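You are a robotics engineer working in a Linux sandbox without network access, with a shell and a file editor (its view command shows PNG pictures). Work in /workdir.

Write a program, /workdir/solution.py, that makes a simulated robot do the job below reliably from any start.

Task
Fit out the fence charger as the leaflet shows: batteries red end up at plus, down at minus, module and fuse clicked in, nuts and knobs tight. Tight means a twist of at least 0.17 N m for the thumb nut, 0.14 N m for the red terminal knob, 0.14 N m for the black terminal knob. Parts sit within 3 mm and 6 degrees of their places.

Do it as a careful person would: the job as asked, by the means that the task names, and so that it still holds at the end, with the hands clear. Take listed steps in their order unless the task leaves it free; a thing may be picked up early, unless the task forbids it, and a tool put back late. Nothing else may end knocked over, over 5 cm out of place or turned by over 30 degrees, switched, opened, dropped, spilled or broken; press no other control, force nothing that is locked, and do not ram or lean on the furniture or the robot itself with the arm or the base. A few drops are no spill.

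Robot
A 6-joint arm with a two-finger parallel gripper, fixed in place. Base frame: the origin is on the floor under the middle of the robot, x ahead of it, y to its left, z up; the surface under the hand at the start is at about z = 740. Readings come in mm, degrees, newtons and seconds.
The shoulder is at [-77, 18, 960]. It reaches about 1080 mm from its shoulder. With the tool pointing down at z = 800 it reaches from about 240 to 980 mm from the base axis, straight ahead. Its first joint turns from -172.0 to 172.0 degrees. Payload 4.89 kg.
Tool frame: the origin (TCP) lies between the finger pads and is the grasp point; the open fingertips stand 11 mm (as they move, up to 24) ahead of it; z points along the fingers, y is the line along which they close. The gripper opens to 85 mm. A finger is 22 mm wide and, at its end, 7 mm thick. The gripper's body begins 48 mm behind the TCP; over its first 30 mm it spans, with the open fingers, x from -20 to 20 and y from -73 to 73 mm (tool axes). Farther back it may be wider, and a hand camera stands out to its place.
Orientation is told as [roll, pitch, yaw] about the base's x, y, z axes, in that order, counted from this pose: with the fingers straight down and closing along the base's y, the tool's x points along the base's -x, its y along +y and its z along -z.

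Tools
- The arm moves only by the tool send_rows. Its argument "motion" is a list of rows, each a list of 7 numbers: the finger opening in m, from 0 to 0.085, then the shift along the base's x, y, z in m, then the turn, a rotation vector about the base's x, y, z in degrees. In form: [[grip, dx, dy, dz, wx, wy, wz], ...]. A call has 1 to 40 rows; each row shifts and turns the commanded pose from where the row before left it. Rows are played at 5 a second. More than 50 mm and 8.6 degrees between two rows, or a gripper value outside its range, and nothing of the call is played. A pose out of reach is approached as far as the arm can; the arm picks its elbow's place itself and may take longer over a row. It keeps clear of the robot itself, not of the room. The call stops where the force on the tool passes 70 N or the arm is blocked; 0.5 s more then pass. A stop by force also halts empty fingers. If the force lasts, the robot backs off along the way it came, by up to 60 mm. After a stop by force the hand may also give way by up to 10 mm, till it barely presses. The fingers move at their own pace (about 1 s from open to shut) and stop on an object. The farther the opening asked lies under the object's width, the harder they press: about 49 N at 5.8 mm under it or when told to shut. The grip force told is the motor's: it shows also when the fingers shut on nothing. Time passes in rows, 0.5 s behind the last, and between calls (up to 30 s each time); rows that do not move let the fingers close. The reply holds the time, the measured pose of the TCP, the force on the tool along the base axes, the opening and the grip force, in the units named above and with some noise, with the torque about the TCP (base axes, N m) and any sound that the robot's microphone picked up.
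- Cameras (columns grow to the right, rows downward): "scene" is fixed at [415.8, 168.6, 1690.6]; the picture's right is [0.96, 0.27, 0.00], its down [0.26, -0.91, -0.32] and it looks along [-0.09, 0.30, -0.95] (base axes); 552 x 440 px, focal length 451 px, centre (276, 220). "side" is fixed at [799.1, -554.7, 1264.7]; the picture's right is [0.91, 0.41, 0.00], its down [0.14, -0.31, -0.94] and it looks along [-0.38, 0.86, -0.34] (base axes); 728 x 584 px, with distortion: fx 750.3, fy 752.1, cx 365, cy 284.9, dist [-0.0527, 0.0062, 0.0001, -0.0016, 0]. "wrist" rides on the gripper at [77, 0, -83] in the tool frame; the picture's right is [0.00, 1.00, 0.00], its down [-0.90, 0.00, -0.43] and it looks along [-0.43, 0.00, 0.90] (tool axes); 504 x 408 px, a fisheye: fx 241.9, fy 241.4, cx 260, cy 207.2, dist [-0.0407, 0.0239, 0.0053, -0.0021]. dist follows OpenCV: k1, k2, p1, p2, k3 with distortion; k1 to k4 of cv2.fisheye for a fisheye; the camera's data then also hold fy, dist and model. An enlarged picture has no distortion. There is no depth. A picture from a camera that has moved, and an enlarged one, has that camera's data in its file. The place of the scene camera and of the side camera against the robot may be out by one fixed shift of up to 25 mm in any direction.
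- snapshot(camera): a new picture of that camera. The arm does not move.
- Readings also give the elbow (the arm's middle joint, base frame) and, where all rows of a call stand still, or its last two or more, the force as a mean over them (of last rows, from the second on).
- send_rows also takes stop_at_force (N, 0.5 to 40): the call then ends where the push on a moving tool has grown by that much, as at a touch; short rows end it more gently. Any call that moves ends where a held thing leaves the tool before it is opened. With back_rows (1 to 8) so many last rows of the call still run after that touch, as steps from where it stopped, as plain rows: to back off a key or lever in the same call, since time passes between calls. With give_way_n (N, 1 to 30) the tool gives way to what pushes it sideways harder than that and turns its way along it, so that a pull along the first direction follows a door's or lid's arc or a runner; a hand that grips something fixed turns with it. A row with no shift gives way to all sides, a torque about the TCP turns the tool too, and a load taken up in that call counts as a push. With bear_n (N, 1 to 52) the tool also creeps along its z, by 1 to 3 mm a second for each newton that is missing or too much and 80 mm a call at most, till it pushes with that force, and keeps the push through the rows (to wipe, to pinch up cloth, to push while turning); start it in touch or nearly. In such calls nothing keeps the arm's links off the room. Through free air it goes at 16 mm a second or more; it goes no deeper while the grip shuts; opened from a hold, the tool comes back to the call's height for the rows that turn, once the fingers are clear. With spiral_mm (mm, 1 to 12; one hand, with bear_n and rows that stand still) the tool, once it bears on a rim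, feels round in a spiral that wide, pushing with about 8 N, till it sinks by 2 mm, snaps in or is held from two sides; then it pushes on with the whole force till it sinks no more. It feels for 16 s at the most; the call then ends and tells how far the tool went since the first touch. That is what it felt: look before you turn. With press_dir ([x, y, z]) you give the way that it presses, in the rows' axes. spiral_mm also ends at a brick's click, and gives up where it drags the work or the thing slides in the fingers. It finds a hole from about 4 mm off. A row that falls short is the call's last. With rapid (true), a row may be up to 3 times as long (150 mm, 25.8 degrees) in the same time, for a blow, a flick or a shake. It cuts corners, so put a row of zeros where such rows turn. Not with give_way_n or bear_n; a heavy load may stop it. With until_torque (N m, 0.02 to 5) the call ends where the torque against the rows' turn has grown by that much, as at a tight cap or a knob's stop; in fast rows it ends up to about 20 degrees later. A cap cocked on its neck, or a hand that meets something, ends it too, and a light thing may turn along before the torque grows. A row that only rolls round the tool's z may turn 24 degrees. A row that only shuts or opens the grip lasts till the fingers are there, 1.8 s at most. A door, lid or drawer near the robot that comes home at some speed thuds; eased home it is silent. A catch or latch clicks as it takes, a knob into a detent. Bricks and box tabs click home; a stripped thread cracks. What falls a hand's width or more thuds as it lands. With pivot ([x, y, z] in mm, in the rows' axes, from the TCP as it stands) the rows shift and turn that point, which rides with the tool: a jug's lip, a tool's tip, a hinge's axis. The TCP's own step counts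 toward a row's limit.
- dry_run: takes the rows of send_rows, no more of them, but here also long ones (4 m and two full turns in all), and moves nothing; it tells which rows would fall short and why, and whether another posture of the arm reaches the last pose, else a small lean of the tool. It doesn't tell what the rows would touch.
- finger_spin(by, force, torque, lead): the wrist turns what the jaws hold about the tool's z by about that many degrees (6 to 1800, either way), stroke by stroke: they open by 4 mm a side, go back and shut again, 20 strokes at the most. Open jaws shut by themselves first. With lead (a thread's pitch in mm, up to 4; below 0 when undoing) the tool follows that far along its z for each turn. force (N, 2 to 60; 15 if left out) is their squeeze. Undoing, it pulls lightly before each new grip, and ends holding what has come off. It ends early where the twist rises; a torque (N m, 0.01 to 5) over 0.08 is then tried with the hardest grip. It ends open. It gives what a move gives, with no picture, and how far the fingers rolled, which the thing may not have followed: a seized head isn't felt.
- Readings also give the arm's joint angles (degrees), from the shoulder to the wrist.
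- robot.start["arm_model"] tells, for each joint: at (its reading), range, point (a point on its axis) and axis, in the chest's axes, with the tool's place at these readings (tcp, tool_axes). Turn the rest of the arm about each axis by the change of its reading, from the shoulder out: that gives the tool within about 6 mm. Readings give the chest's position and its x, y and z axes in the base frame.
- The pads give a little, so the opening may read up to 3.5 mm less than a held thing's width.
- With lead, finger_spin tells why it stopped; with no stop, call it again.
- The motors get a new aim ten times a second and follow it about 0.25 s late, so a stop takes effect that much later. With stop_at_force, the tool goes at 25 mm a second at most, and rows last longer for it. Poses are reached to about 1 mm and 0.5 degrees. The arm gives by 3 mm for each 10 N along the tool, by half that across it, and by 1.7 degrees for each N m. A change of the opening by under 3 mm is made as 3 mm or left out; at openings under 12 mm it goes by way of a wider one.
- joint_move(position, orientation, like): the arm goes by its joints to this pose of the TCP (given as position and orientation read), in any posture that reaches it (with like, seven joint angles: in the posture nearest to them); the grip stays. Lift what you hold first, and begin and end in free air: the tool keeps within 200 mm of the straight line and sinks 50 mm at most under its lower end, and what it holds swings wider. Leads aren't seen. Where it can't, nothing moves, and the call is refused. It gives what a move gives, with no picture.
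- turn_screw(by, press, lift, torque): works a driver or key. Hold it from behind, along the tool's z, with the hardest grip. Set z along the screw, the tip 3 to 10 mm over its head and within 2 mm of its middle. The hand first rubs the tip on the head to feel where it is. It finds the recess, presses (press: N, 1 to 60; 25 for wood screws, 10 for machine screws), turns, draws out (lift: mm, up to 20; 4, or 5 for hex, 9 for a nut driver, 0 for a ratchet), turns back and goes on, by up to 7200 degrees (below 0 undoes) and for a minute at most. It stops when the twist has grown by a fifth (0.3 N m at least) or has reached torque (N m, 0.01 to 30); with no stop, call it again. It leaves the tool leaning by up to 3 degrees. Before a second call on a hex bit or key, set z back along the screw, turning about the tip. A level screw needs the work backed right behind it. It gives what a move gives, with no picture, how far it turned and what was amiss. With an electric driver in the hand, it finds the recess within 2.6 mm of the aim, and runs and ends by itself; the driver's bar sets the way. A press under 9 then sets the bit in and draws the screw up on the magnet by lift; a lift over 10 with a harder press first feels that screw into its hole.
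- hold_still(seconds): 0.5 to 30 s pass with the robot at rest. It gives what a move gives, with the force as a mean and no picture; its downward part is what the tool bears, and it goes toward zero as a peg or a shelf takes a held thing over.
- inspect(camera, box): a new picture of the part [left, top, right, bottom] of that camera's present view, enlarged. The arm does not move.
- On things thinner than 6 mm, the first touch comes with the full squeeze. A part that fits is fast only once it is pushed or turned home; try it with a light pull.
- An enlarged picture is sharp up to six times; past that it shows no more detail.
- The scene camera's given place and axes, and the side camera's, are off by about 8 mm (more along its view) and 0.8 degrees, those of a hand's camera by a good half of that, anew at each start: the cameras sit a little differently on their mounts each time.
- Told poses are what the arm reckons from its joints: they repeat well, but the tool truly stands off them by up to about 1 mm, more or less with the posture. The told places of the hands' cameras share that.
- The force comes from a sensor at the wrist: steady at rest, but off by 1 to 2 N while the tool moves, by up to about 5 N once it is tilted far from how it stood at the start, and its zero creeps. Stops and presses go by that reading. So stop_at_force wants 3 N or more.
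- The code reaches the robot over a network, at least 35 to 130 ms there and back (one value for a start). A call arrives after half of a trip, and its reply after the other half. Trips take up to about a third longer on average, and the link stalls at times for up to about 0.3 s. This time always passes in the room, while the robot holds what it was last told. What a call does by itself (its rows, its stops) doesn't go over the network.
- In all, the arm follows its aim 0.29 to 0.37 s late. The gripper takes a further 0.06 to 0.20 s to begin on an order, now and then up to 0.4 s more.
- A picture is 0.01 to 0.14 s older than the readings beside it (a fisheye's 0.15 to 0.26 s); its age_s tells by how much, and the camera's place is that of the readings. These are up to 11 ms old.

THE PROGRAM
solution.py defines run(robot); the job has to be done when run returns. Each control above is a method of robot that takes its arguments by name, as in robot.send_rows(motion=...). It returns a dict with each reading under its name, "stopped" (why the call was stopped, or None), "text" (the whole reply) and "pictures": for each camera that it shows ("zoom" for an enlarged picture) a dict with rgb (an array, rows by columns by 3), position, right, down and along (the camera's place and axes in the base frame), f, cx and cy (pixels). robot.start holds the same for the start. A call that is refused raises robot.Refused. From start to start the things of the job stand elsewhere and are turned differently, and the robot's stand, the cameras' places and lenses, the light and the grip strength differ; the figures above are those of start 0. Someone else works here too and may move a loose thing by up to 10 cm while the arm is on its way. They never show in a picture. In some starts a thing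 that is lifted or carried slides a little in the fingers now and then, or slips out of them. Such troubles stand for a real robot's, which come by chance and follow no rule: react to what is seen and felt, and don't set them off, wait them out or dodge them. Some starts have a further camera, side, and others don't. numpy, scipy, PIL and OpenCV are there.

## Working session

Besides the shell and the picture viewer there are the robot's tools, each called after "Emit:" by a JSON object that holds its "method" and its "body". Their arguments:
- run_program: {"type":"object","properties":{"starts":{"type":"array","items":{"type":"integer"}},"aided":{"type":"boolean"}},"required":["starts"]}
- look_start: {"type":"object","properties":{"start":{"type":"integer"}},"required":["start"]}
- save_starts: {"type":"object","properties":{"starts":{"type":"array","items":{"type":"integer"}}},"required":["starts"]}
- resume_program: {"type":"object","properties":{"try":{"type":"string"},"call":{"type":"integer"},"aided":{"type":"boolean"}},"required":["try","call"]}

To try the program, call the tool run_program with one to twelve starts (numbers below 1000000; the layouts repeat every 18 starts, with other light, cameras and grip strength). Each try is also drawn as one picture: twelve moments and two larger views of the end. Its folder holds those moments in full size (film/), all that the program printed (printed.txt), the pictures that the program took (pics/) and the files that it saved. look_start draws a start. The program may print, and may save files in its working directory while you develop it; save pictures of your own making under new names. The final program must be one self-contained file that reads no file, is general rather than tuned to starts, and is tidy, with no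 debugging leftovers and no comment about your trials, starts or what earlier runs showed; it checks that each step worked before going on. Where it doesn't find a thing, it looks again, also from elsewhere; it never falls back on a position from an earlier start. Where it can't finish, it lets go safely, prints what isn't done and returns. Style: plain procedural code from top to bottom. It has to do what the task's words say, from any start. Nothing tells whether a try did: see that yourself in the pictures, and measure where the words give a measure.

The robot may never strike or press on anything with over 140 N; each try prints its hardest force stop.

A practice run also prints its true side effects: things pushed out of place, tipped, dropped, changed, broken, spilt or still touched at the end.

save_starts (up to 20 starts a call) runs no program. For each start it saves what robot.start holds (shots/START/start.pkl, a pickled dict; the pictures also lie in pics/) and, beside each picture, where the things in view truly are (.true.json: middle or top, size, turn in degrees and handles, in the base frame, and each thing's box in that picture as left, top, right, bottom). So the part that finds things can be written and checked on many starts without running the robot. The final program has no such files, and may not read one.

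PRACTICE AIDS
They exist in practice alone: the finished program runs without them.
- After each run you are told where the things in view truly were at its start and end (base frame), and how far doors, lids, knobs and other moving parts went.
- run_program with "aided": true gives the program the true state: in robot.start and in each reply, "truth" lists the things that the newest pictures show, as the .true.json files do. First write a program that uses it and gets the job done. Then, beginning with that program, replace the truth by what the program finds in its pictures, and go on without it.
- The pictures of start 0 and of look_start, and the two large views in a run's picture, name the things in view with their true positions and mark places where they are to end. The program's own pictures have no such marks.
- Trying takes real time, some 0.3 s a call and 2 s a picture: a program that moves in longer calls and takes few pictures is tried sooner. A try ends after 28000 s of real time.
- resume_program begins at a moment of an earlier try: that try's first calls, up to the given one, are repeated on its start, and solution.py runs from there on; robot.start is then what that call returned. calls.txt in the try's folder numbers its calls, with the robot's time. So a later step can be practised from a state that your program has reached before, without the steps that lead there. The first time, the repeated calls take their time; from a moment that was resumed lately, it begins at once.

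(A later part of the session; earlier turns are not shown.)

```bash
cd /workdir; ls; wc -l p1.py p2.py; cat p1.py
```

```text
__pycache__
build.py
cal.pkl
calls.py
caseviews.pkl
core.py
dbg.py
dev.py
drops.pkl
ed.py
exp_drop.py
final.py
geo.py
geo2.py
geo3.py
holds.pkl
hover.pkl
lay.py
lib0.py
mont.py
p1.py
p2.py
pics
res.py
runs
shots
show.py
sim.py
solution.py
start0
stub.py
t1.py
t10.py
t11.py
t12.py
t13.py
t14.py
t2.py
t20.py
t21.py
t22.py
t23.py
t24.py
t25.py
t26.py
t27.py
t28.py
t29.py
t3.py
t30.py
t4.py
t40.py
t41.py
t42.py
t43.py
t44.py
t45.py
t46.py
t47.py
t48.py
t49.py
t5.py
t50.py
t51.py
t52.py
t53.py
t54.py
t6.py
t7.py
t8.py
t9.py
threaded.pkl
v
vis.py
x0.npy
  531 p1.py
 1066 p2.py
 1597 total
"""Fits out the fence charger: batteries, cover, thumb nuts, pulse module, fuse and terminal knobs.

Everything is measured with the hand camera, which is first calibrated on the markings of the case.
Each part is found by its colour, located by fitting its outline, measured again in the hand,
and set in by feel. Grips and paths are checked against a model of the hand, the arm and the scene.
"""
import functools
import itertools

import cv2
import numpy as np
from scipy.spatial import ConvexHull
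from scipy.spatial.transform import Rotation

W = {}  # what is known of the robot and the scene


# ------------------------------------------------------------------ geometry
# Lengths are in mm and angles in degrees. Poses are 4 x 4 matrices.
# A twist is a shift followed by a rotation vector.

X, Y, Z = np.eye(3)
FREE = np.eye(6)
ON_TABLE = FREE[[0, 1, 5]]
inv = np.linalg.inv
norm = np.linalg.norm


def shift(v):
    pose = np.eye(4)
    pose[:3, 3] = v
    return pose


def turn(v):
    pose = np.eye(4)
    pose[:3, :3] = cv2.Rodrigues(np.radians(v))[0]
    return pose


def turn_of(pose):
    return Rotation.from_matrix(pose[:3, :3]).as_rotvec(degrees=True)


def apply(pose, points):
    return np.asarray(points) @ pose[:3, :3].T + pose[:3, 3]


def heading(v):
    return np.degrees(np.arctan2(v[1], v[0]))


def towards(angle):
    return turn(angle * Z)[:3, 0]


def wrap(angle):
    return (angle + 180) % 360 - 180


def raised(pose, height):
    return shift(height * Z) @ pose


def nudged(pose, twist):
    """The pose shifted by twist[:3] and turned about its own origin by twist[3:]."""
    result = turn(twist[3:]) @ pose
    result[:3, 3] = pose[:3, 3] + twist[:3]
    return result


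def twist_between(a, b):
    return np.r_[b[:3, 3] - a[:3, 3], turn_of(b @ inv(a))]


def level_grid(middle, half, step):
    d = np.arange(-half, half + step / 2, step)
    x, y = np.meshgrid(d, d)
    return np.dstack([x, y, 0 * x]) + middle


def block(length, width, low, high, x=0., y=0., bevel=0.):
    half = np.array([length, width, high - low]) / 2
    signs = np.array([[i, j, k] for i in (-1, 1) for j in (-1, 1) for k in (-1, 1)])
    corners = np.vstack([signs * (half - bevel * (1 - axis)) for axis in (X, Y, Z)])
    return np.unique(corners + [x, y, (low + high) / 2], axis=0)


def lathe(profile, x=0., y=0.):
    a = np.radians(np.arange(0, 360, 10))
    return np.vstack([np.c_[x + r * np.cos(a), y + r * np.sin(a), z + 0 * a] for r, z in profile])


def planes_of(points):
    return np.unique(ConvexHull(points).equations.round(6), axis=0)


def solid(points, colour=None):
    """A convex piece. Only pieces with a colour are looked for in pictures."""
    return dict(points=points, colour=colour, planes=planes_of(points), face=0)


def mark(points, colour=None, face=1):
    """A flat outline, seen from above (face 1) or from below (face -1)."""
    return dict(points=points, colour=colour, planes=None, face=face)


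# ------------------------------------------------------------------ the kit
# A part's origin is the middle of its lower end, with z up (a battery's red end is its top).
# The case's origin is the middle of its top, with x towards the sockets.

UPRIGHT, ON_SIDE, ON_EDGE, UPTURNED = np.eye(4), turn(90 * X), turn(90 * Y), turn(180 * X)
CASE_HEIGHT = 48.
BORES = [(x, y) for y in (-23.6, 23.6) for x in (-107.2, -60., -12.8)]
SIGNS = [(x, np.sign(y) * 54.1) for x, y in BORES]
BORE_DEPTH, BATTERY_LENGTH = 39.8, 61.5
SEATS = {
    'cover': [shift([-60, 0, 0])],
    'nut': [shift([16, 0, 26.5]), shift([-136, 0, 26.5])],
    'module': [shift([117.1, 32, -10])],
    'fuse': [shift([62.1, 32, -10])],
    'red knob': [shift([65.9, -38, 0])],
    'black knob': [shift([122.1, -38, 0])],
}
# How far over its seat a part first meets what it goes onto or into.
ENTRY = {'battery': BORE_DEPTH, 'cover': 18.5, 'nut': 15.5, 'module': 10, 'fuse': 10, 'red knob': 16, 'black knob': 16}
THREADED = ('nut', 'red knob', 'black knob')
ROUND = ('battery', *THREADED)
PLUGS = ('module', 'fuse')
# How far over its seat a part may be let go.
SHORT_OF_SEAT = {'battery': (10, 15, 20, 25, 29), 'cover': (0,), 'nut': (6,), 'module': (0, 4), 'fuse': (0, 4),
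                 'red knob': (6,), 'black knob': (6,)}
LEAST_TWIST = {'nut': .17, 'red knob': .14, 'black knob': .14}  # N m

KNOB = [(13, 4.3), (13.3, 15.7), (12.7, 20.4), (9.5, 21.3), (5.7, 21.9), (1, 22.2)]
LEAFLET_FRONT = np.array([[x, y, z] for x in (-210., 210.) for y, z in ((0, 0), (149, 265))])
SHAPES = {
    'case': [mark(block(300, 124, 0, 0), 'green'), solid(block(300, 124, -CASE_HEIGHT, 0))]
    + [solid(lathe([(3, 0), (3, 42)], *seat[:2, 3])) for seat in SEATS['nut']]
    + [solid(lathe([(3, 0), (3, 16)], *SEATS[c + ' knob'][0][:2, 3])) for c in ('red', 'black')]
    + [mark(lathe([(17, 0)], *SEATS[c + ' knob'][0][:2, 3]), c) for c in ('red', 'black')]
    + [mark(lathe([(6.4, 0)], *xy)) for xy in SIGNS]
    + [mark(block(length - line, width - line, 0, 0, *SEATS[kind][0][:2, 3]))
       for kind, length, width in (('module', 50.7, 36.7), ('fuse', 36.7, 16.7)) for line in (0, 4.4)],
    'battery': [solid(lathe([(15.6, 0), (16.55, 1), (16.55, 41.5)]), 'blue'),
                solid(lathe([(16.55, 41.5), (16.55, 58.6), (15.6, 59.6)]), 'red'),
                mark(lathe([(4.65, BATTERY_LENGTH)])), mark(lathe([(11, 0)]), face=-1)],
    'cover': [solid(block(172, 92, 0, 26.5, bevel=.4), 'grey'), solid(block(50, 14, 26.5, 42.5))]
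    + [mark(lathe([(3.75, 26.5)], x)) for x in (-76, 76)],
    'nut': [solid(lathe([(12.3, 4), (12.3, 14)]), 'brass'), solid(lathe([(8, 0), (8, 4)]), 'brass'),
            mark(lathe([(12.28, 14)]), 'brass'), mark(lathe([(4.2, 14)])),
            mark(lathe([(12.28, 4)]), 'brass', -1), mark(lathe([(8, 0)]), face=-1), mark(lathe([(4.2, 0)]), face=-1)],
    **{f'{colour} knob': [solid(lathe(KNOB), colour), solid(lathe([(8, 0), (8, 4.3)]), colour),
                          mark(lathe(KNOB[2:3])), mark(lathe([(8, 0)]), face=-1)] for colour in ('red', 'black')},
    'module': [solid(block(43.9, 29.7, 10, 48, bevel=1.1), 'orange'), solid(block(24.2, 8, 0, 10, bevel=.3), 'black')],
    'fuse': [solid(block(29, 8.9, 10, 32, bevel=.75), 'yellow'), solid(block(20, 2.5, .6, 10), 'grey')],
    'holder': [solid(block(56, 112, 0, 16), 'brown'),
               mark(block(25.5, 9.5, 16, 16, y=30), 'dark'), mark(block(22, 4.5, 16, 16, y=-30), 'dark')],
    'leaflet': [mark(LEAFLET_FRONT, 'grey'), solid(np.vstack([LEAFLET_FRONT, LEAFLET_FRONT[::2] + 193 * Y]))],
}

# Ranges of log(red / green), log(blue / green) and log(green), counted from the table's wood.
COLOURS = {
    'wood': [(-.05, .05), (-.08, .15), (-.7, .6)],
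    'brown': [(-.02, .12), (.14, .22), (-1.2, -.08)],
    'dark': [(-.4, .3), (-.1, .5), (-3., -.7)],
    'green': [(-.8, -.52), (.05, .22), (-1., .5)],
    'blue': [(-.85, -.48), (.54, 1.), (-.8, .8)],
    'red': [(.35, 1.), (.15, .42), (-1., .5)],
    'brass': [(-.26, -.07), (-.45, -.18), (-.3, 1.2)],
    'orange': [(.11, .35), (-.5, -.13), (-.4, .8)],
    'yellow': [(-.42, -.19), (-1.6, -.42), (.1, 1.3)],
    'black': [(-.42, -.24), (.28, .48), (-1.6, -.1)],
    'grey': [(-.44, -.28), (.27, .46), (.25, 1.4)],
}
# The colour and width of the patch that gives each loose thing away.
PATCHES = {
    'battery': ('blue', 28), 'cover': ('grey', 80), 'module': ('orange', 34), 'fuse': ('yellow', 14),
    'nut': ('brass', 20), 'red knob': ('red', 20), 'black knob': ('black', 18), 'holder': ('brown', 50),
}
LEAST_SCORE = {'battery': .55, 'cover': .7, 'module': .46, 'fuse': .55, 'nut': .45, 'red knob': .55, 'black knob': .48,
               'holder': .35}
# How a thing may rest, likeliest first: orientation, height of its origin over the table,
# and the turn about the vertical after which it looks the same.
KNOB_RESTS = [(UPRIGHT, 0, 0), (turn(85 * X), 11.2, 360), (UPTURNED, 22, 0)]
RESTS = {
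    'battery': [(ON_SIDE, 22, 360), (ON_SIDE, 16.5, 360), (UPRIGHT, 0, 0), (UPTURNED, 60, 0)],
    'cover': [(UPRIGHT, 0, 180)],
    'nut': [(UPRIGHT, 0, 0), (ON_SIDE, 11.5, 360), (UPTURNED, 14, 0)],
    'module': [(ON_SIDE, 15, 360), (UPRIGHT, 6, 180), (ON_EDGE, 22, 360), (UPTURNED, 48, 180)],
    'fuse': [(ON_SIDE, 4.5, 360), (UPRIGHT, 6, 180)],
    'red knob': KNOB_RESTS, 'black knob': KNOB_RESTS,
    'holder': [(UPRIGHT, 0, 360)],
}
# How a part may be set down on the table.
SET_DOWN = {kind: rests[:2 if kind in THREADED else 1] for kind, rests in RESTS.items()}
SET_DOWN['battery'] = RESTS['battery'][1:2]
# Lying on the cover, the fuse can be taken with an almost level hand and so be set in almost upright.
FUSE_ON_COVER = [shift([-60, -33, 31]) @ turn(yaw * Z) @ ON_SIDE @ shift(-21 * Z) for yaw in (0, 25, -25, 45, -45)]
# How a part is gripped: its widths along its own y and x, and the heights on its axis at which
# the fingers take it from its top, from its side and from its bottom.
KNOB_GRIP = ((25, 25), (13, 12, 12))
GRIPS = {
    'battery': ((33, 33), (44.5, 30, 15.5)), 'cover': ((14, None), (35, 35, 35)), 'nut': ((24, 24), (8, 9, 9)),
    'module': ((30, 44), (36, 29, 24)), 'fuse': ((9, 29), (25.5, 22, 20)),
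    'red knob': KNOB_GRIP, 'black knob': KNOB_GRIP,
}


def size_of(kind):
    return np.ptp(np.vstack([piece['points'] for piece in SHAPES[kind]]), axis=0).max()


def length_of(kind):
    return max(piece['points'][:, 2].max() for piece in SHAPES[kind])


def middle_of(kind, pose):
    return apply(pose, SHAPES[kind][0]['points'].mean(0))


def solids_of(kind):
    return [piece for piece in SHAPES[kind] if not piece['face']]


def planes_at(things):
    return [piece['planes'] @ inv(pose) for kind, pose in things for piece in solids_of(kind)]


def corners_at(things):
    return [apply(pose, piece['points']) for kind, pose in things for piece in solids_of(kind)]


def fitted_parts():
    return [(kind, W['case'] @ seat) for kind, seat in W['fitted']]


# ------------------------------------------------------------------ measuring in pictures

def view_of(picture, on_hand):
    told = shift(picture['position'])
    told[:3, :3] = Rotation.from_matrix([picture['right'], picture['down'], picture['along']]).as_matrix().T
    return dict(rgb=picture['rgb'].astype(np.float32), told=told, on_hand=on_hand, hand=[], screens=[],
                f=picture['f'], centre=np.array([picture['cx'], picture['cy']]))


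def eye_of(view):
    return view['told'] @ W['mount'] if view['on_hand'] else view['told']


def project(view, points):
    c = apply(inv(eye_of(view)), points)
    return view['f'] * c[..., :2] / np.maximum(c[..., 2:], 1.) + view['centre']


def on_level(view, pixel, height):
    eye = eye_of(view)
    ray = eye[:3, :3] @ np.r_[(pixel - view['centre']) / view['f'], 1]
    return eye[:3, 3] + ray * (height - eye[2, 3]) / min(ray[2], -.05)


def scale_at(view, point):
    """Pixels per mm."""
    return view['f'] / max(apply(inv(eye_of(view)), point)[2], 1.)


def frame_of(view):
    return np.array(view['rgb'].shape[1::-1])


def in_frame(view, pixels, margin=0.):
    return ((pixels > margin) & (pixels < frame_of(view) - 1 - margin)).all(-1)


def sample(image, pixels):
    pixels = pixels.astype(np.float32)
    return cv2.remap(image, pixels[..., 0], pixels[..., 1], cv2.INTER_LINEAR, borderMode=cv2.BORDER_REPLICATE)


def covered(view, bodies):
    """A mask of the pixels that these convex bodies take up."""
    mask = np.zeros(view['rgb'].shape[:2], np.uint8)
    for corners in bodies:
        pixels = np.clip(project(view, corners), -1e4, 1e4).astype(np.int32)
        cv2.fillConvexPoly(mask, cv2.convexHull(pixels), 1)
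    return cv2.dilate(mask, np.ones((5, 5), np.uint8)) > 0


def colour_map(view, name):
    """How well each pixel matches a colour, from 0 to 1."""
    if 'tones' not in view:
        rgb = cv2.GaussianBlur(view['rgb'], (0, 0), 1.)
        r, g, b = np.log(rgb + 6).transpose(2, 0, 1)
        tones = np.dstack([r - g, b - g, g])
        wood = (abs(tones[..., 0] - .42) < .14) & (abs(tones[..., 1] + .48) < .2) & (rgb[..., 0] < 245)
        if wood.mean() > .25:
            W['wood'] = np.median(tones[wood], axis=0)
        sums = np.dstack([(tones - W['wood']) * wood[..., None], np.float32(wood)])[::8, ::8]
        sums = cv2.resize(cv2.GaussianBlur(sums, (0, 0), 6), wood.shape[::-1])
        view['tones'] = tones - W['wood'] - sums[..., :3] / (sums[..., 3:] + .1)
        view['clipped'] = rgb[..., 0] > 246
    if name not in view:
        low, high = np.array(COLOURS[name], np.float32).T
        under, over = np.maximum(low - view['tones'], 0), np.maximum(view['tones'] - high, 0)
        if name in ('orange', 'yellow', 'red'):  # a clipped channel hides how strong these are
            under[..., 0] *= np.where(view['clipped'], .08, 1)
            over[..., 1] *= np.where(view['clipped'], .3, 1)
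        view[name] = np.exp(-(((under + over) / np.float32([.06, .08, .15])) ** 2).sum(2))
    return view[name]


def screened(eye, points, planes):
    """Which points a convex body hides from the eye."""
    a = planes[:, :3] @ eye + planes[:, 3] + .3
    b = points @ planes[:, :3].T + planes[:, 3] + .3
    t = a / np.where(abs(a - b) < 1e-9, 1e-9, a - b)
    enter = np.where((a > 0) & (b <= 0), t, 0).max(1)
    leave = np.where((a <= 0) & (b > 0), t, 1).min(1)
    return (enter < leave) & ~((a > 0) & (b > 0)).any(1)


def outline(kind, pose, view, others=()):
    """Points on a thing's outlines: places, pixels, outward normals, piece numbers, and which are in sight."""
    eye = eye_of(view)[:3, 3]
    own_eye = apply(inv(pose), eye)
    found = [np.zeros((0, 6))]
    for number, piece in enumerate(SHAPES[kind]):
        points = piece['points']
        if (own_eye[2] - points[0, 2]) * piece['face'] < 10 if piece['face'] else not piece['colour']:
            continue
        pixels = project(view, apply(pose, points))
        first = cv2.convexHull(pixels.astype(np.float32), returnPoints=False)[:, 0]
        second = np.roll(first, -1)
        side = pixels[second] - pixels[first]
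        ends = np.r_[0, np.cumsum(norm(side, axis=1))]
        count = int(np.clip(ends[-1] / 5, 10, 90))
        k, share = np.divmod(np.interp((np.arange(count) + .5) / count * ends[-1], ends, np.arange(len(ends))), 1)
        k = k.astype(int)
        own = points[first[k]] + share[:, None] * (points[second[k]] - points[first[k]])
        hidden = np.zeros(count, bool)
        for other in solids_of(kind):
            if other is not piece:  # there is no edge to see in front of a piece of the same colour
                blends = not piece['face'] and other['colour'] == piece['colour']
                hidden |= screened(own_eye, own + blends * (own - own_eye), other['planes'])
        normals = side[k, ::-1] * [1, -1] / norm(side[k], axis=1)[:, None]
        found.append(np.c_[apply(pose, own), normals, np.full(count, number)][~hidden])
    found = np.vstack(found)
    places = found[:, :3]
    pixels = project(view, places)
    seen = in_frame(view, pixels, 3)
    for planes in (*view['screens'], *others):
        seen &= ~screened(eye, places, planes)
    return places, pixels, found[:, 3:5], found[:, 5].astype(int), seen


def edge_offsets(view, pixels, normals, reach):
    """How far along each normal the clearest colour edge lies, and how strong it is."""
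    s = np.arange(-reach - 1.5, reach + 1.6, .5)
    line = pixels[:, None] + s[:, None] * normals[:, None]
    along = (normals[:, ::-1] * [1, -1])[:, None]
    profile = sum(sample(view['rgb'], line + k * along) for k in (-1, 0, 1)) / 3
    strength = norm(profile[:, 4:] - profile[:, :-4], axis=2)
    s = s[2:-2]
    rows = np.arange(len(pixels))
    k = (strength * np.exp(-.5 * (s / reach) ** 2))[:, 1:-1].argmax(1) + 1
    a, b, c = strength[rows, k - 1], strength[rows, k], strength[rows, k + 1]
    return s[k] + .5 * np.clip(.5 * (a - c) / np.minimum(a - 2 * b + c, -1e-6), -1, 1), b


def refine(kind, pose, views, freedoms, reach, others=(), calibrate=False):
    """Moves a thing along the given twists till its outlines lie on edges within reach (mm) in the views.

    A shorter twist is a stiffer freedom. Gives the pose and the share of the outline with an edge
    under it. With calibrate, the hand camera's seat on its mount is adjusted as well.
    """
    moved = np.zeros(len(freedoms) + 6 * calibrate)
    support = 0.
    for share in (1, 1, .6, .4, .25, .15, .15):
        rows = []
        for view in views:
            places, pixels, normals, _, seen = outline(kind, pose, view, others)
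            if seen.sum() < 8:
                continue
            places, normals, eye = places[seen], normals[seen], eye_of(view)
            c = apply(inv(eye), places)
            scales = view['f'] / c[:, 2]
            span = max(2.5, share * reach * np.median(scales))
            offsets, strength = edge_offsets(view, pixels[seen], normals, span)
            own = scales[:, None] * np.c_[normals, -(normals * c[:, :2]).sum(1) / c[:, 2]]
            world = own @ eye[:3, :3].T
            slope = np.c_[world, np.radians(np.cross(places - pose[:3, 3], world))] @ freedoms.T
            if calibrate:
                slope = np.c_[slope, -own, -np.radians(np.cross(c, own))]
            rows.append((slope, offsets, np.clip((strength - 6) / 25, 0, 1), scales, np.full(len(c), span)))
        if not rows:
            return pose, 0.
        slope, miss, weight, scales, spans = map(np.concatenate, zip(*rows))
        step = np.zeros(len(moved))
        for tolerance in (1., .5, .25, .25):
            w = weight / (1 + ((miss - slope @ step) / np.maximum(.5, tolerance * spans)) ** 2)
            step = np.linalg.solve(slope.T @ (w[:, None] * slope) + .05 * np.eye(len(step)),
                                   slope.T @ (w * miss) - .05 * moved)
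        moved += step
        pose = nudged(pose, step[:len(freedoms)] @ freedoms)
        if calibrate:
            W['mount'] = W['mount'] @ shift(step[-6:-3]) @ turn(step[-3:])
        support = np.mean((abs(miss - slope @ step) < np.maximum(1.2, .3 * scales)) & (weight > .3))
    return pose, support


def match(kind, pose, view, margin, shifts, others=()):
    """For each shift of a thing, how well its colours fill its outline and end there."""
    places, _, normals, numbers, seen = outline(kind, pose, view, others)
    total, count = np.zeros(len(shifts)), 0
    for number, piece in enumerate(SHAPES[kind]):
        use = (numbers == number) & seen
        if piece['colour'] and use.any():
            pixels = project(view, places[use] + shifts[:, None])
            across = normals[use] * max(1.5, margin * scale_at(view, places[use].mean(0)))
            inner, outer = pixels - across, pixels + across
            likeness = colour_map(view, piece['colour'])
            contrast = np.clip(norm(sample(view['rgb'], inner) - sample(view['rgb'], outer), axis=2) / 40, 0, 1)
            total += (contrast * (.25 + .75 * sample(likeness, inner)) * (1 - .7 * sample(likeness, outer))).sum(1)
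            count += use.sum()
    return total / max(count, 1) * min(1, seen.sum() / (.6 * len(seen) + 1))


def best_match(kind, poses, view, reach, others=(), margin=None, plane=UPRIGHT, freedoms=ON_TABLE):
    """The best of these poses, each tried within reach in the plane and then fitted, and its score."""
    margin = margin or np.clip(size_of(kind) / 14, 1.8, 7)
    shifts = level_grid(np.zeros(3), margin * np.ceil(reach / margin), margin).reshape(-1, 3) @ plane[:3, :3].T
    scores = np.array([match(kind, pose, view, margin, shifts, others) for pose in poses])
    i, k = np.unravel_index(scores.argmax(), scores.shape)
    pose = shift(shifts[k]) @ poses[i]
    if scores[i, k] < .15:
        return pose, 0.
    pose, support = refine(kind, pose, [view], freedoms, 1.2 * margin, others)
    return pose, np.sqrt(support * match(kind, pose, view, 1.8, np.zeros((1, 3)), others)[0])


def identify(kind, view, pixel, level, others):
    """The likeliest pose of a thing that rests on this level and is seen about this pixel, and its score."""
    results = []
    for rank, (orientation, height, period) in enumerate(RESTS[kind]):
        rest = raised(orientation, level + height)
        middle = middle_of(kind, rest)
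        place = on_level(view, pixel, middle[2])
        poses = [shift(place) @ turn(yaw * Z) @ shift(-middle) @ rest for yaw in range(0, max(period, 1), 12)]
        pose, score = best_match(kind, poses, view, .35 * PATCHES[kind][1] + 3, others)
        results.append((pose, score - .012 * rank))
    return max(results, key=lambda result: result[1])


def table_mask(view):
    wood = cv2.morphologyEx(np.uint8(colour_map(view, 'wood') > .5), cv2.MORPH_OPEN, np.ones((9, 9), np.uint8))
    mask = np.zeros_like(wood)
    if wood.any():
        cv2.fillConvexPoly(mask, cv2.convexHull(cv2.findNonZero(wood)), 1)
    return mask > 0


def patches(view, kind, allowed):
    """The pixels at which patches of the kind's colour stand out, clearest first."""
    colour, width = PATCHES[kind]
    scale = scale_at(view, on_level(view, frame_of(view) / 2, W['table']))
    size = max(3, int(width * scale))
    likeness = colour_map(view, colour) * allowed
    share = cv2.blur(likeness, (size, size)) - .8 * cv2.blur(likeness, (3 * size, 3 * size))
    share = cv2.GaussianBlur(share, (0, 0), size / 6)
    found = []
    while len(found) < 8 and share.max() > .15:
        row, column = np.unravel_index(share.argmax(), share.shape)
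        found.append(np.array([column, row], float))
        cv2.circle(share, (int(column), int(row)), int(1.25 * max(size, 20 * scale)), 0, -1)
    return found


def things_in(view):
    """The loose things in a view, and a mask of the table that it shows."""
    fixed = [('case', W['case']), ('leaflet', W['leaflet'])] + fitted_parts()
    shown = table_mask(view) & ~covered(view, view['hand'] + corners_at(fixed))
    allowed = shown.copy()
    things = []
    for kind in PATCHES:
        for pixel in patches(view, kind, allowed):
            if not allowed[int(pixel[1]), int(pixel[0])]:
                continue
            before = [(t['kind'], t['pose']) for t in things if t['kind'] != kind]
            pose, score = identify(kind, view, pixel, W['table'], planes_at(fixed[:1] + before))
            if score > LEAST_SCORE[kind]:
                things.append(dict(kind=kind, pose=pose, score=score, level=W['table']))
                if score > .65:
                    allowed &= ~covered(view, corners_at([(kind, pose)]))
    return things, shown


def green_patch(view):
    """Middle, heading and area of the largest green patch at the height of the case's top."""
    grid = level_grid(on_level(view, frame_of(view) / 2, W['table'] + CASE_HEIGHT), 750, 3.)
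    pixels = project(view, grid)
    green = np.uint8((sample(colour_map(view, 'green'), pixels) > .4) & in_frame(view, pixels))
    green = cv2.morphologyEx(green, cv2.MORPH_CLOSE, np.ones((3, 3), np.uint8))
    rims = cv2.findContours(green, cv2.RETR_EXTERNAL, cv2.CHAIN_APPROX_SIMPLE)[0]
    if not rims:
        return None, 0., 0.
    rim = max(rims, key=cv2.contourArea)
    (x, y), (a, b), angle = cv2.minAreaRect(rim)
    return grid[0, 0] + [3 * x, 3 * y, 0], angle + 90 * (b > a), 9 * cv2.contourArea(rim)


def case_in(view):
    middle, yaw, area = green_patch(view)
    if area < 12000:
        return None, 0.
    results = []
    for flip in (0, 180):
        poses = [shift(middle) @ turn((yaw + flip + extra) * Z) for extra in range(-9, 10, 3)]
        pose = best_match('case', poses, view, 24, margin=4.)[0]
        results.append(refine('case', pose, [view], FREE[[0, 1, 2, 5]], 4.))
    return max(results, key=lambda result: result[1])


def plus_bores(view, case):
    """Which bores are marked with a red plus; None unless all six signs are plain."""
    rings = np.array([lathe([(5.2, 0)], *xy) for xy in SIGNS])
    pixels = project(view, apply(case, rings))
    r, g, b = sample(view['rgb'], pixels).mean(1).T + 6
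    redness = np.log(r / g)
    if in_frame(view, pixels).all() and ((redness > .4) | (abs(redness) < .25)).all():
        return list(redness > .4)
    return None
```

```bash
cd /workdir; sed -n 1,540p p2.py
```

```text
# ------------------------------------------------------------------ the hand, the arm and the room they need
# The spin is the angle of the arm's last joint; at 0 the camera is on the robot's side of the hand.

DOWN = turn(180 * Y)
GRIP_AHEAD = 18.3  # from the TCP to where the tool's axis crosses that of a gripped part
HOVER = 55.
MOST_SPIN = 163.
PALM = block(42, 80, -100, -48)
HAND_BALLS = np.array(
    [(0, y, z, 25) for y in (-20, 0, 20) for z in (-70, -88)] + [(0, 0, z, 46) for z in range(-125, -280, -25)]
    + [(81, 0, -97, 24), (55, 0, -105, 18)] + [(-44, y, z, 20) for y in (-10, 10) for z in (-92, -112)], float)


def tip_of(gap):
    return 57 * np.sqrt(1 - ((gap / 2 - 6.2) / 57) ** 2) - 33


@functools.lru_cache
def finger_pieces(gap):
    """Points that fill the convex pieces of both fingers, in the tool's frame."""
    half, tip = gap / 2, tip_of(gap)
    ends = [((11, half, half + 7.5, tip), (11, half, half + 7.5, tip - 6), 2),
            ((11, half, half + 14, tip - 6), (11, half, half + 14, tip - 34), 6),
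            ((13, half, half + 16, tip - 34), (21, half, half + 32, tip - 47), 3),
            ((21, half, half + 32, tip - 47), (22, 20, 73, -85), 6)]
    return [np.array([(x, side * y, z) for wide, inner, outer, z in np.linspace(near, far, count)
                      for x in np.linspace(-wide, wide, 5) for y in np.linspace(inner, outer, 3)])
            for side in (-1, 1) for near, far, count in ends]


def arm_frame(position, direction):
    """The wrist's middle, the normal of the arm's plane, and the tool's x at no spin."""
    wrist = position - 242 * direction
    reach = (wrist - W['shoulder'])[:2]
    normal = towards(heading(reach) + 90 - np.degrees(np.arcsin(134 / max(norm(reach), 135))))
    across = np.cross(normal, direction)
    return wrist, normal, across / norm(across)


def oriented(position, x, z):
    pose = shift(position)
    pose[:3, :3] = np.c_[x / norm(x), np.cross(z, x) / norm(x), z]
    return pose


def stance(position, direction, spin):
    return oriented(position, turn(spin * direction)[:3, :3] @ arm_frame(position, direction)[2], direction)


def spin_of(tool):
    x, _, z, position = tool[:3].T
    across = arm_frame(position, z)[2]
    return np.degrees(np.arctan2(np.cross(across, x) @ z, across @ x))


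def arm_balls(tool):
    """Balls that fill the wrist and the forearm; None out of reach."""
    wrist, normal, across = arm_frame(tool[:3, 3], tool[:3, 2])
    end = wrist + 100 * across - 127 * normal
    ahead = np.cross(normal, Z)
    out, up = (end - W['shoulder']) @ ahead, end[2] - W['shoulder'][2]
    span = np.hypot(out, up)
    if not 150 < span < 803 or out < 40 or norm((wrist - W['shoulder'])[:2]) < 190:
        return None
    rise = np.arctan2(up, out) + np.arccos((425 ** 2 + span ** 2 - 392 ** 2) / (850 * span))
    elbow = W['shoulder'] + 425 * (np.cos(rise) * ahead + np.sin(rise) * Z)
    middles = np.vstack([np.linspace(wrist, wrist + 120 * across, 4), np.linspace(end + 127 * normal, end, 4),
                         np.linspace(end, elbow, 8)])
    return np.c_[middles, np.full(len(middles), 50)]


def bound(pose, points, is_round=False):
    """A box, or a cylinder about z, round points given in that pose."""
    low, high = points.min(0), points.max(0)
    return inv(pose @ shift((low + high) / 2)), (high - low) / 2, is_round


def bounds_of(kind, pose):
    return [bound(pose, piece['points'], kind in ROUND or len(piece['points']) == 72) for piece in solids_of(kind)]


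def obstacles(but=None):
    """What the hand must keep clear of. Beyond both ends of the kit anything may stand."""
    things = [('case', W['case'])] + fitted_parts() + [(t['kind'], t['pose']) for t in W['things'] if t is not but]
    bounds = [b for kind, pose in things for b in bounds_of(kind, pose)] + W['felt']
    bounds.append(bound(W['leaflet'] @ turn(-29 * X), block(428, 70, 0, 308, y=33)))
    bounds.append(bound(W['leaflet'], block(428, 100, 0, 170, y=150)))
    for end, side in zip(W['ends'], (-1, 1)):
        bounds.append(bound(W['bench'], block(400, 800, 0, 232, x=end + side * 310)))
    bounds.append(bound(raised(W['bench'], W['table'] - W['bench'][2, 3]), block(4000, 4000, -500, 0)))
    return [np.array(column) for column in zip(*bounds)]


def distances(points, bounds):
    """From each bound to each point; below 0 inside."""
    inverses, halves, is_round = bounds
    q = abs(points @ inverses[:, :3, :3].transpose(0, 2, 1) + inverses[:, None, :3, 3])
    q[is_round, :, 0], q[is_round, :, 1] = np.hypot(q[is_round, :, 0], q[is_round, :, 1]), 0
    q -= halves[:, None]
    return norm(np.maximum(q, 0), axis=2) + np.minimum(q.max(2), 0)


def clearance(tool, gap, bounds, load=None):
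    """The least distance of hand, arm and load from the bounds, up to 30."""
    arm = arm_balls(tool)
    if arm is None:
        return -99.
    balls = np.vstack([np.c_[apply(tool, HAND_BALLS[:, :3]), HAND_BALLS[:, 3]], arm])
    points = apply(tool, np.vstack(finger_pieces(round(gap)) + ([] if load is None else [load])))
    middle = points.mean(0)
    near = distances(middle[None], bounds)[:, 0] < norm(points - middle, axis=1).max() + 30
    return min((distances(balls[:, :3], bounds) - balls[:, 3]).min(),
               distances(points, [column[near] for column in bounds]).min(initial=30.))


def tightness(tool, width, opening, bounds):
    """The cost of going straight down to a pose, and of working the fingers there; endless if they do not fit."""
    if clearance(tool, width, bounds) < .7 or clearance(tool, opening, bounds) < .7:
        return np.inf
    room = min(clearance(raised(tool, height), opening, bounds) for height in (5, 18, 36, HOVER))
    return max(0., 12 / room - 2) if room > 1.2 else np.inf


def awkwardness(tool):
    """The cost of the hand's lean and spin, endless past their limits, and of earlier trouble in this pose."""
    back, inwards = -tool[:3, 2], W['shoulder'] - tool[:3, 3]
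    lean, aside = np.degrees(np.arccos(np.clip(back[2], -1, 1))), abs(wrap(heading(back) - heading(inwards)))
    if lean > 73 or (lean > 32 and aside > 100):
        return np.inf
    spin = abs(spin_of(tool))
    if spin > MOST_SPIN:
        return np.inf
    troubles = sum((abs(tool - other) < [.2, .2, .2, 15]).all() for other in W['troubles'])
    return spin / 200 + lean / 45 * (aside / 60) ** 2 + 4 * troubles


def cheapest(options, judge):
    """The option whose own cost and judged cost are least together, or None."""
    best = None
    for option in sorted(options, key=lambda option: option['cost']):
        if option['cost'] >= (best['cost'] if best else np.inf):
            break
        cost = option['cost'] + judge(option)
        if cost < (best['cost'] if best else np.inf):
            best = dict(option, cost=cost)
    return best


# ------------------------------------------------------------------ moving

STILL = np.zeros(6)


def note(reply):
    W['tool'] = shift(reply['position']) @ DOWN
    W['tool'][:3, :3] = Rotation.from_euler('xyz', reply['orientation'], degrees=True).as_matrix() @ DOWN[:3, :3]
    W['gap'], W['squeeze'] = reply['finger_gap'], reply['grip_force']
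    W['force'] = np.array(reply.get('mean force', reply['wrist_force']))
    W['twist'] = reply['wrist_torque'][2]
    W['heard'] += str(reply.get('heard', ''))
    return reply


def send(steps, **options):
    """Plays twists as rows; gives the reason if they were stopped."""
    for first in range(0, len(steps), 40):
        rows = [[W['opening'] / 1000, *map(float, step[:3] / 1000), *map(float, step[3:])]
                for step in steps[first:first + 40]]
        stopped = note(W['robot'].send_rows(motion=rows, **options))['stopped']
        if W['held'] and ('left the tool' in (stopped or '') or W['gap'] < W['held']['width'] - 4.5):
            kind, W['held'] = W['held']['kind'], None
            raise RuntimeError(f'the {kind} slipped out of the fingers')
        if stopped:
            return stopped
    return None


def jaws(opening, pause=0):
    W['opening'] = float(np.clip(opening, 0, 85))
    for _ in range(3):
        send([STILL] * (1 + pause))
        if abs(W['gap'] - W['opening']) < 2 or (W['gap'] > W['opening'] and W['squeeze'] > 10):
            break


def steps_along(poses):
    return [twist_between(a, b) for a, b in zip(poses, poses[1:])]


def line(a, b, stride=42.):
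    """Poses one row apart from a to b, between which the last joint turns evenly."""
    first, last = (np.r_[pose[:3, 3], pose[:3, 2], spin_of(pose)] for pose in (a, b))
    count = max(1, norm(last[:3] - first[:3]) / stride, norm(twist_between(a, b)[3:]) / 8.2)
    while True:
        poses = [stance(s[:3], s[3:6] / norm(s[3:6]), s[6]) for s in np.linspace(first, last, int(np.ceil(count)) + 1)]
        widest = max(norm(step[3:]) for step in steps_along(poses))
        if widest < 8.4:
            return poses
        count = np.ceil(count) * widest / 8.2


def move(goal, stride=42., pause=0, **options):
    return send(steps_along(line(W['tool'], goal, stride)) + [STILL] * pause, **options)


def settle(goal):
    """A short free move that ends exactly at the goal."""
    for _ in range(3):
        miss = twist_between(W['tool'], goal)
        if norm(miss[:3]) < .6 and norm(miss[3:]) < .3:
            break
        if move(goal, 20., pause=1):
            raise RuntimeError('the hand met something')


def lower(depth, force=4., stride=1.5):
    """Goes straight down, but no farther than to a touch. True if there was one."""
    count = max(1, int(np.ceil(depth / stride)))
    return bool(send([np.r_[-depth / count * Z, 0, 0, 0]] * count + [STILL] * 2, stop_at_force=force))


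def height_over(pose):
    return W['tool'][2, 3] - pose[2, 3]


def ease(zero):
    """Gives way to the force on the hand till the reading is back at its zero."""
    for _ in range(4):
        force, along = W['force'] - zero, W['tool'][:3, 2]
        if norm(force) < 2:
            break
        send([np.r_[.14 * (force + (force @ along) * along), 0, 0, 0], STILL, STILL])


def load_points():
    held = W['held']
    return held and np.vstack(corners_at([(held['kind'], inv(held['hold']))]))[::3]


def travel(goal, opening=None):
    """Goes to a pose by the shortest clear way, lifting the hand and drawing it in as need be."""
    start, bounds, load = W['tool'], obstacles(), load_points()
    if opening is not None:
        W['opening'] = float(opening)
    gaps = {W['gap']} if W['held'] else {W['gap'], W['opening']}

    def room(pose):
        return min(clearance(pose, gap, bounds, load) for gap in gaps)

    def via(pose, height, inwards):
        place = pose[:3, 3] + inwards * towards(heading(W['shoulder'] - pose[:3, 3]))
        return stance(np.r_[place[:2], max(place[2], W['table'] + height)], pose[:3, 2], spin_of(pose))

    wanted = min(22., room(start) - 1, room(goal) - 1)
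    ways = [[start, goal]] + [[start, via(start, height, inwards), via(goal, height, inwards), goal]
                              for height in (130, 170, 220, 290, 370) for inwards in (0, 70, 160)]
    best, best_room = None, min(wanted, 2.)
    for way in ways:
        poses = [start] + [pose for a, b in zip(way, way[1:]) if norm(twist_between(a, b)) > .01
                           for pose in line(a, b, 24. if W['held'] else 42.)[1:]]
        halves = [nudged(a, step / 2) for a, step in zip(poses, steps_along(poses))]
        least = wanted
        for pose in halves + poses:
            least = min(least, room(pose))
            if least < best_room:
                break
        else:
            best, best_room = poses, least
            if least >= wanted:
                break
    if best is None:
        raise RuntimeError('there is no clear way for the hand')
    if send(steps_along(best) + [STILL] * 2):
        raise RuntimeError('the hand met something on its way')


def withdraw(height=HOVER):
    move(raised(W['tool'], height), 20., pause=2)


# ------------------------------------------------------------------ looking

def hand_view(points, least_half=42.):
    """An enlarged picture from the hand camera that takes in these points."""
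    lens = W['lens']
    c = apply(inv(W['tool'] @ W['camera'] @ W['mount']), points)
    off = np.maximum(norm(c[:, :2], axis=1), 1e-6)
    pixels = [lens['cx'], lens['cy']] + c[:, :2] * (lens['f'] * np.arctan2(off, c[:, 2]) / off)[:, None]
    half = np.clip(np.ptp(pixels, axis=0).max() / 2 + 10, least_half, max(least_half, 140))
    middle = np.clip((pixels.min(0) + pixels.max(0)) / 2, half, np.array(lens['rgb'].shape[1::-1]) - half)
    reply = W['robot'].inspect(camera='wrist', box=[int(edge) for edge in (*(middle - half), *(middle + half))])
    view = view_of(reply['pictures']['zoom'], True)
    view['hand'] = [apply(W['tool'], points) for points in finger_pieces(round(W['gap'])) + [PALM]]
    view['screens'] = [planes_of(points) for points in view['hand']]
    return view


def look_at(target, distance, swing=0., slant=13., half=110.):
    """A view of a point, slanted from the vertical and swung round from the robot's side, or as near as can be."""
    options = []
    for farther, steeper, round_by in itertools.product((0, 50, 110), (0, 12, 25), (0, 30, -30, 60, -60)):
        facing = turn((heading(target - W['shoulder']) - 11 + swing + round_by) * Z)
        eye = target + (facing @ turn(-(slant + steeper) * Y))[:3, 2] * (distance + farther)
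        tool = facing @ turn((13 - slant - steeper) * Y) @ DOWN
        tool[:3, 3] = eye - apply(tool, W['camera'][:3, 3])
        if abs(spin_of(tool)) < MOST_SPIN:
            options.append(dict(tool=tool, cost=farther / 60 + steeper / 12 + abs(round_by) / 40))
    bounds, load = obstacles(), load_points()
    best = cheapest(options, lambda option: 0 if clearance(option['tool'], 85, bounds, load) > 20 else np.inf)
    if best is None:
        return None
    travel(best['tool'], None if W['held'] else 85)
    return hand_view(target[None], half)


def set_case(pose):
    """Keeps the case's pose, and a frame under it whose y points away from the robot."""
    W['case'] = pose
    away = np.sign(pose[:3, 1] @ (pose[:3, 3] - W['shoulder']))
    return raised(pose @ turn(90 * (1 - away) * Z), -CASE_HEIGHT)


def search_places():
    reach = np.mean([norm((W['tool'][:3, 3] - W['shoulder'])[:2]), 750])
    ahead = heading(W['tool'][:3, 3] - W['shoulder'])
    return [np.r_[(W['shoulder'] + reach * towards(ahead + by))[:2], W['table']] for by in (0, -35, 35, -70, 70, -105)]


def find_case():
    """Finds the case, first roughly with the fixed camera, then with the hand camera."""
    middle, _, area = green_patch(view_of(W['robot'].snapshot(camera='scene')['pictures']['scene'], False))
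    for place in [middle] * int(area > 12000) + search_places():
        for _ in range(2):
            view = look_at(place, 470, half=135)
            pose, support = case_in(view) if view else (None, 0.)
            if support > .5:
                W['bench'] = set_case(pose)
                W['leaflet'] = W['bench'] @ shift(70 * Y)
                return
            place, _, area = green_patch(view) if view else (None, 0., 0.)
            if area < 3000:
                break
    raise RuntimeError('the case is not to be seen')


def press_point(point, most_depth):
    """Touches a point from above with the shut fingertips; gives the force read just before."""
    bounds = obstacles()
    options = [dict(tool=stance(point + tip_of(0) * Z, -Z, spin), cost=abs(spin - spin_of(W['tool'])) / 200)
               for spin in range(-150, 151, 15)]
    best = cheapest(options, lambda option: tightness(raised(option['tool'], 4), 0, 0, bounds))
    if best is None:
        raise RuntimeError('there is no room to press')
    travel(raised(best['tool'], 30), 0)
    settle(raised(best['tool'], 7))
    zero = W['force']
    lower(7 + most_depth, stride=1.)
    return zero


def calibrate():
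    """Measures the case and the hand camera's seat from four sides and by a touch, and reads the signs."""
    for _ in range(3):
        middle = W['case'][:3, 3]
        views = [look_at(middle, *where, half=130) for where in ((340, 0, 0), (330, 95, 6), (330, -95, 6), (300, 0, 35))]
        views = [view for view in views if view]
        pose, support = W['case'], 0.
        for reach in (9., 5., 3.):
            pose, support = refine('case', pose, views, FREE[[0, 1, 2, 5]], reach, calibrate=True)
        signs = [sign for sign in (plus_bores(view, pose) for view in views) if sign]
        if support > .7 and signs and signs.count(signs[0]) == len(signs):
            W['table'] = pose[2, 3] - CASE_HEIGHT
            W['bench'] = set_case(pose)
            W['leaflet'] = W['bench'] @ shift(70 * Y)
            find_leaflet()
            press_point(apply(pose, [94, -3, 0]), 6)
            error = height_over(pose) - tip_of(0)
            withdraw()
            print('calibrated', support, 'touch error', error)  # dbg
            if abs(error) < 4:
                W['table'] += error
                W['leaflet'] = raised(W['leaflet'], error)
                W['bench'] = set_case(refine('case', raised(pose, error), views, ON_TABLE, 3., calibrate=True)[0])
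                W['plus'] = signs[0]
                return
        W['mount'] = np.eye(4)
        find_case()
    raise RuntimeError('the case could not be measured')


def find_leaflet():
    """Finds the leaflet's stand; till then it is taken to be right behind the case."""
    for swing, distance in ((0, 520), (-30, 560), (30, 560)):
        view = look_at(apply(W['bench'], 130 * Y), distance, swing, 30, 140)
        if view:
            poses = [W['bench'] @ shift(150 * Y) @ turn(yaw * Z) for yaw in np.arange(-35, 36, 2.5)]
            pose, score = best_match('leaflet', poses, view, 200, planes_at([('case', W['case'])]), 6.)
            print('leaflet', score)  # dbg
            if score > .55:
                W['leaflet'] = pose
                return


def over_case():
    """The bodies that may hide parts of the case."""
    held = W['held']
    return planes_at(fitted_parts() + ([(held['kind'], W['tool'] @ inv(held['hold']))] if held else []))


def track_case(view):
    """Follows the case's small shifts; False if the view does not show it where it was."""
    level = raised(W['case'], W['table'] + CASE_HEIGHT - W['case'][2, 3])
    pose, support = refine('case', level, [view], FREE[[0, 1, 2, 5]] * [[.1], [.1], [.1], [.03]], 3., over_case())
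    print('  case', twist_between(W['case'], pose).round(2), round(support, 2))  # dbg
    if support > .6:
        W['case'] = pose
    return support > .6


def refind_case():
    """Looks at the case from above and finds it anew if it has been moved."""
    for swing in (0, 50, -50):
        view = look_at(W['case'][:3, 3], 380, swing, half=130)
        if view is None:
            continue
        if not track_case(view):
            poses = [W['case'] @ turn(yaw * Z) for yaw in range(-45, 46, 3)]
            pose, score = best_match('case', poses, view, 130, over_case(), 6.)
            print('  case moved', twist_between(W['case'], pose).round(2), round(score, 2))  # dbg
            if score < .5:
                continue
            W['case'] = pose
            track_case(view)
        return view
    raise RuntimeError('the case is not to be seen')


def place_of(thing):
    return middle_of(thing['kind'], thing['pose'])


def take_in(view):
    """Brings the list of loose things, and that of the bare spots on the table, up to date from a view."""
    found, shown = things_in(view)
    plain = cv2.erode(np.uint8(shown), np.ones((31, 31), np.uint8), borderValue=0)

    def in_plain_sight(thing):
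        return sample(plain, project(view, place_of(thing))[None, None])[0, 0] > 0

    things = [dict(thing, view=view) for thing in found]
    for old in W['things']:
        same = [new for new in things if new['kind'] == old['kind'] and norm(place_of(new) - place_of(old)) < 25]
        pose, score = best_match(old['kind'], [old['pose']], view, 4, planes_at([('case', W['case'])]))
        if in_plain_sight(old) and any(new['score'] > score - .01 for new in same):
            continue
        things = [new for new in things if not any(new is other for other in same)]
        if score > LEAST_SCORE[old['kind']] + (-.08 if in_plain_sight(old) else .1):
            things.append(dict(old, pose=pose, score=score, view=view))
        elif not in_plain_sight(old):
            things.append(old)
    W['things'] = []
    for thing in sorted(things, key=lambda t: (list(PATCHES).index(t['kind']), -t['score'])):
        place = place_of(thing)
        if thing['kind'] == 'holder':
            spare = any(t['kind'] == 'holder' for t in W['things']) or any(norm(place - spot) < 90 for spot in W['tray'])
        else:
            spare = any((planes @ np.r_[place, 1]).max() < 4 for t in W['things']
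                        for planes in planes_at([(t['kind'], t['pose'])]))
        if not spare and norm(place - W['case'][:3, 3]) < 700:
            W['things'].append(thing)
    for thing in W['things']:
        if thing['kind'] == 'battery' and not W['fitted'] and all(norm(place_of(thing) - spot) > 40 for spot in W['tray']):
            W['tray'].append(place_of(thing))
            cell = shift(apply(thing['pose'], 30 * Z) * [1, 1, 0]) @ turn(heading(thing['pose'][:3, 0]) * Z)
            W['felt'].append(bound(raised(cell, W['table']), block(76, 96, 0, 6)))
    spots = apply(W['bench'], level_grid(-200 * Y, 320, 40).reshape(-1, 3))
    pixels = project(view, spots[:, None] + level_grid(np.zeros(3), 60, 10).reshape(-1, 3))
    bare = (sample(colour_map(view, 'wood'), pixels) > .5).mean(1) > .97
    for number in np.flatnonzero(in_frame(view, pixels).all(1)):
        W['bare'][number] = spots[number] if bare[number] else None


def along_bench(thing):
    return apply(inv(W['bench']), place_of(thing))[0]


SURVEY = [(300, -60), (0, -90), (-300, -30), (150, 110), (-150, -280), (200, -300), (480, -200), (480, 100),
          (-450, -220), (-450, 130), (-150, 130)]


def survey(places, swing=0.):
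    for x, y in places:
        view = look_at(apply(W['bench'], [x, y, 0]), 460, swing)
        if view:
            take_in(view)
    spread = [along_bench(t) for t in W['things'] if t['kind'] in ('battery', 'cover') and t['score'] > .7]
    W['ends'] = [min([W['ends'][0]] + spread), max([W['ends'][1]] + spread)]


def survey_case(kind):
    """Looks for a part that has come to lie on the case or on its cover."""
    view = refind_case()
    tops = [(W['case'], block(300, 124, 0, 10), fitted_parts())]
    for name, pose in fitted_parts():
        if name == 'cover':
            tops.append((raised(pose, 26.5), block(172, 92, 0, 10), [p for p in fitted_parts() if p[0] != 'cover']))
    for pose, top, parts in tops:
        allowed = covered(view, [apply(pose, top)]) & ~covered(view, view['hand'] + corners_at(parts))
        for pixel in patches(view, kind, allowed):
            rest, score = identify(kind, view, pixel, pose[2, 3], planes_at(parts))
            if score > LEAST_SCORE[kind] + .05:
                W['things'].append(dict(kind=kind, pose=rest, score=score, level=pose[2, 3], view=view))


def confirmed(kind, swing):
    """The handiest known part of this kind that a closer look still shows, or None."""
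    def merit(thing):
        outside = not W['ends'][0] - 60 < along_bench(thing) < W['ends'][1] + 60
        troubles = sum(norm(place_of(thing) - other[:3, 3]) < 35 for other in W['troubles'])
        return thing['score'] - .3 * outside - .15 * troubles - norm(place_of(thing) - W['shoulder']) / 2e3

    for _ in range(6):
        guess = max((t for t in W['things'] if t['kind'] == kind), key=merit, default=None)
        if guess is None:
            break
        view = look_at(place_of(guess), 290, swing)
        if view:
            take_in(view)
        seen = [t for t in W['things'] if t['kind'] == kind and view and t['view'] is view]
        thing = min(seen, key=lambda t: norm(place_of(t) - place_of(guess)), default=None)
        if thing and norm(place_of(thing) - place_of(guess)) < 60:
            W['ends'] = [min(W['ends'][0], along_bench(thing)), max(W['ends'][1], along_bench(thing))]
            return thing
        W['things'] = [t for t in W['things'] if t is not guess]
    return None


def find(kind):
```

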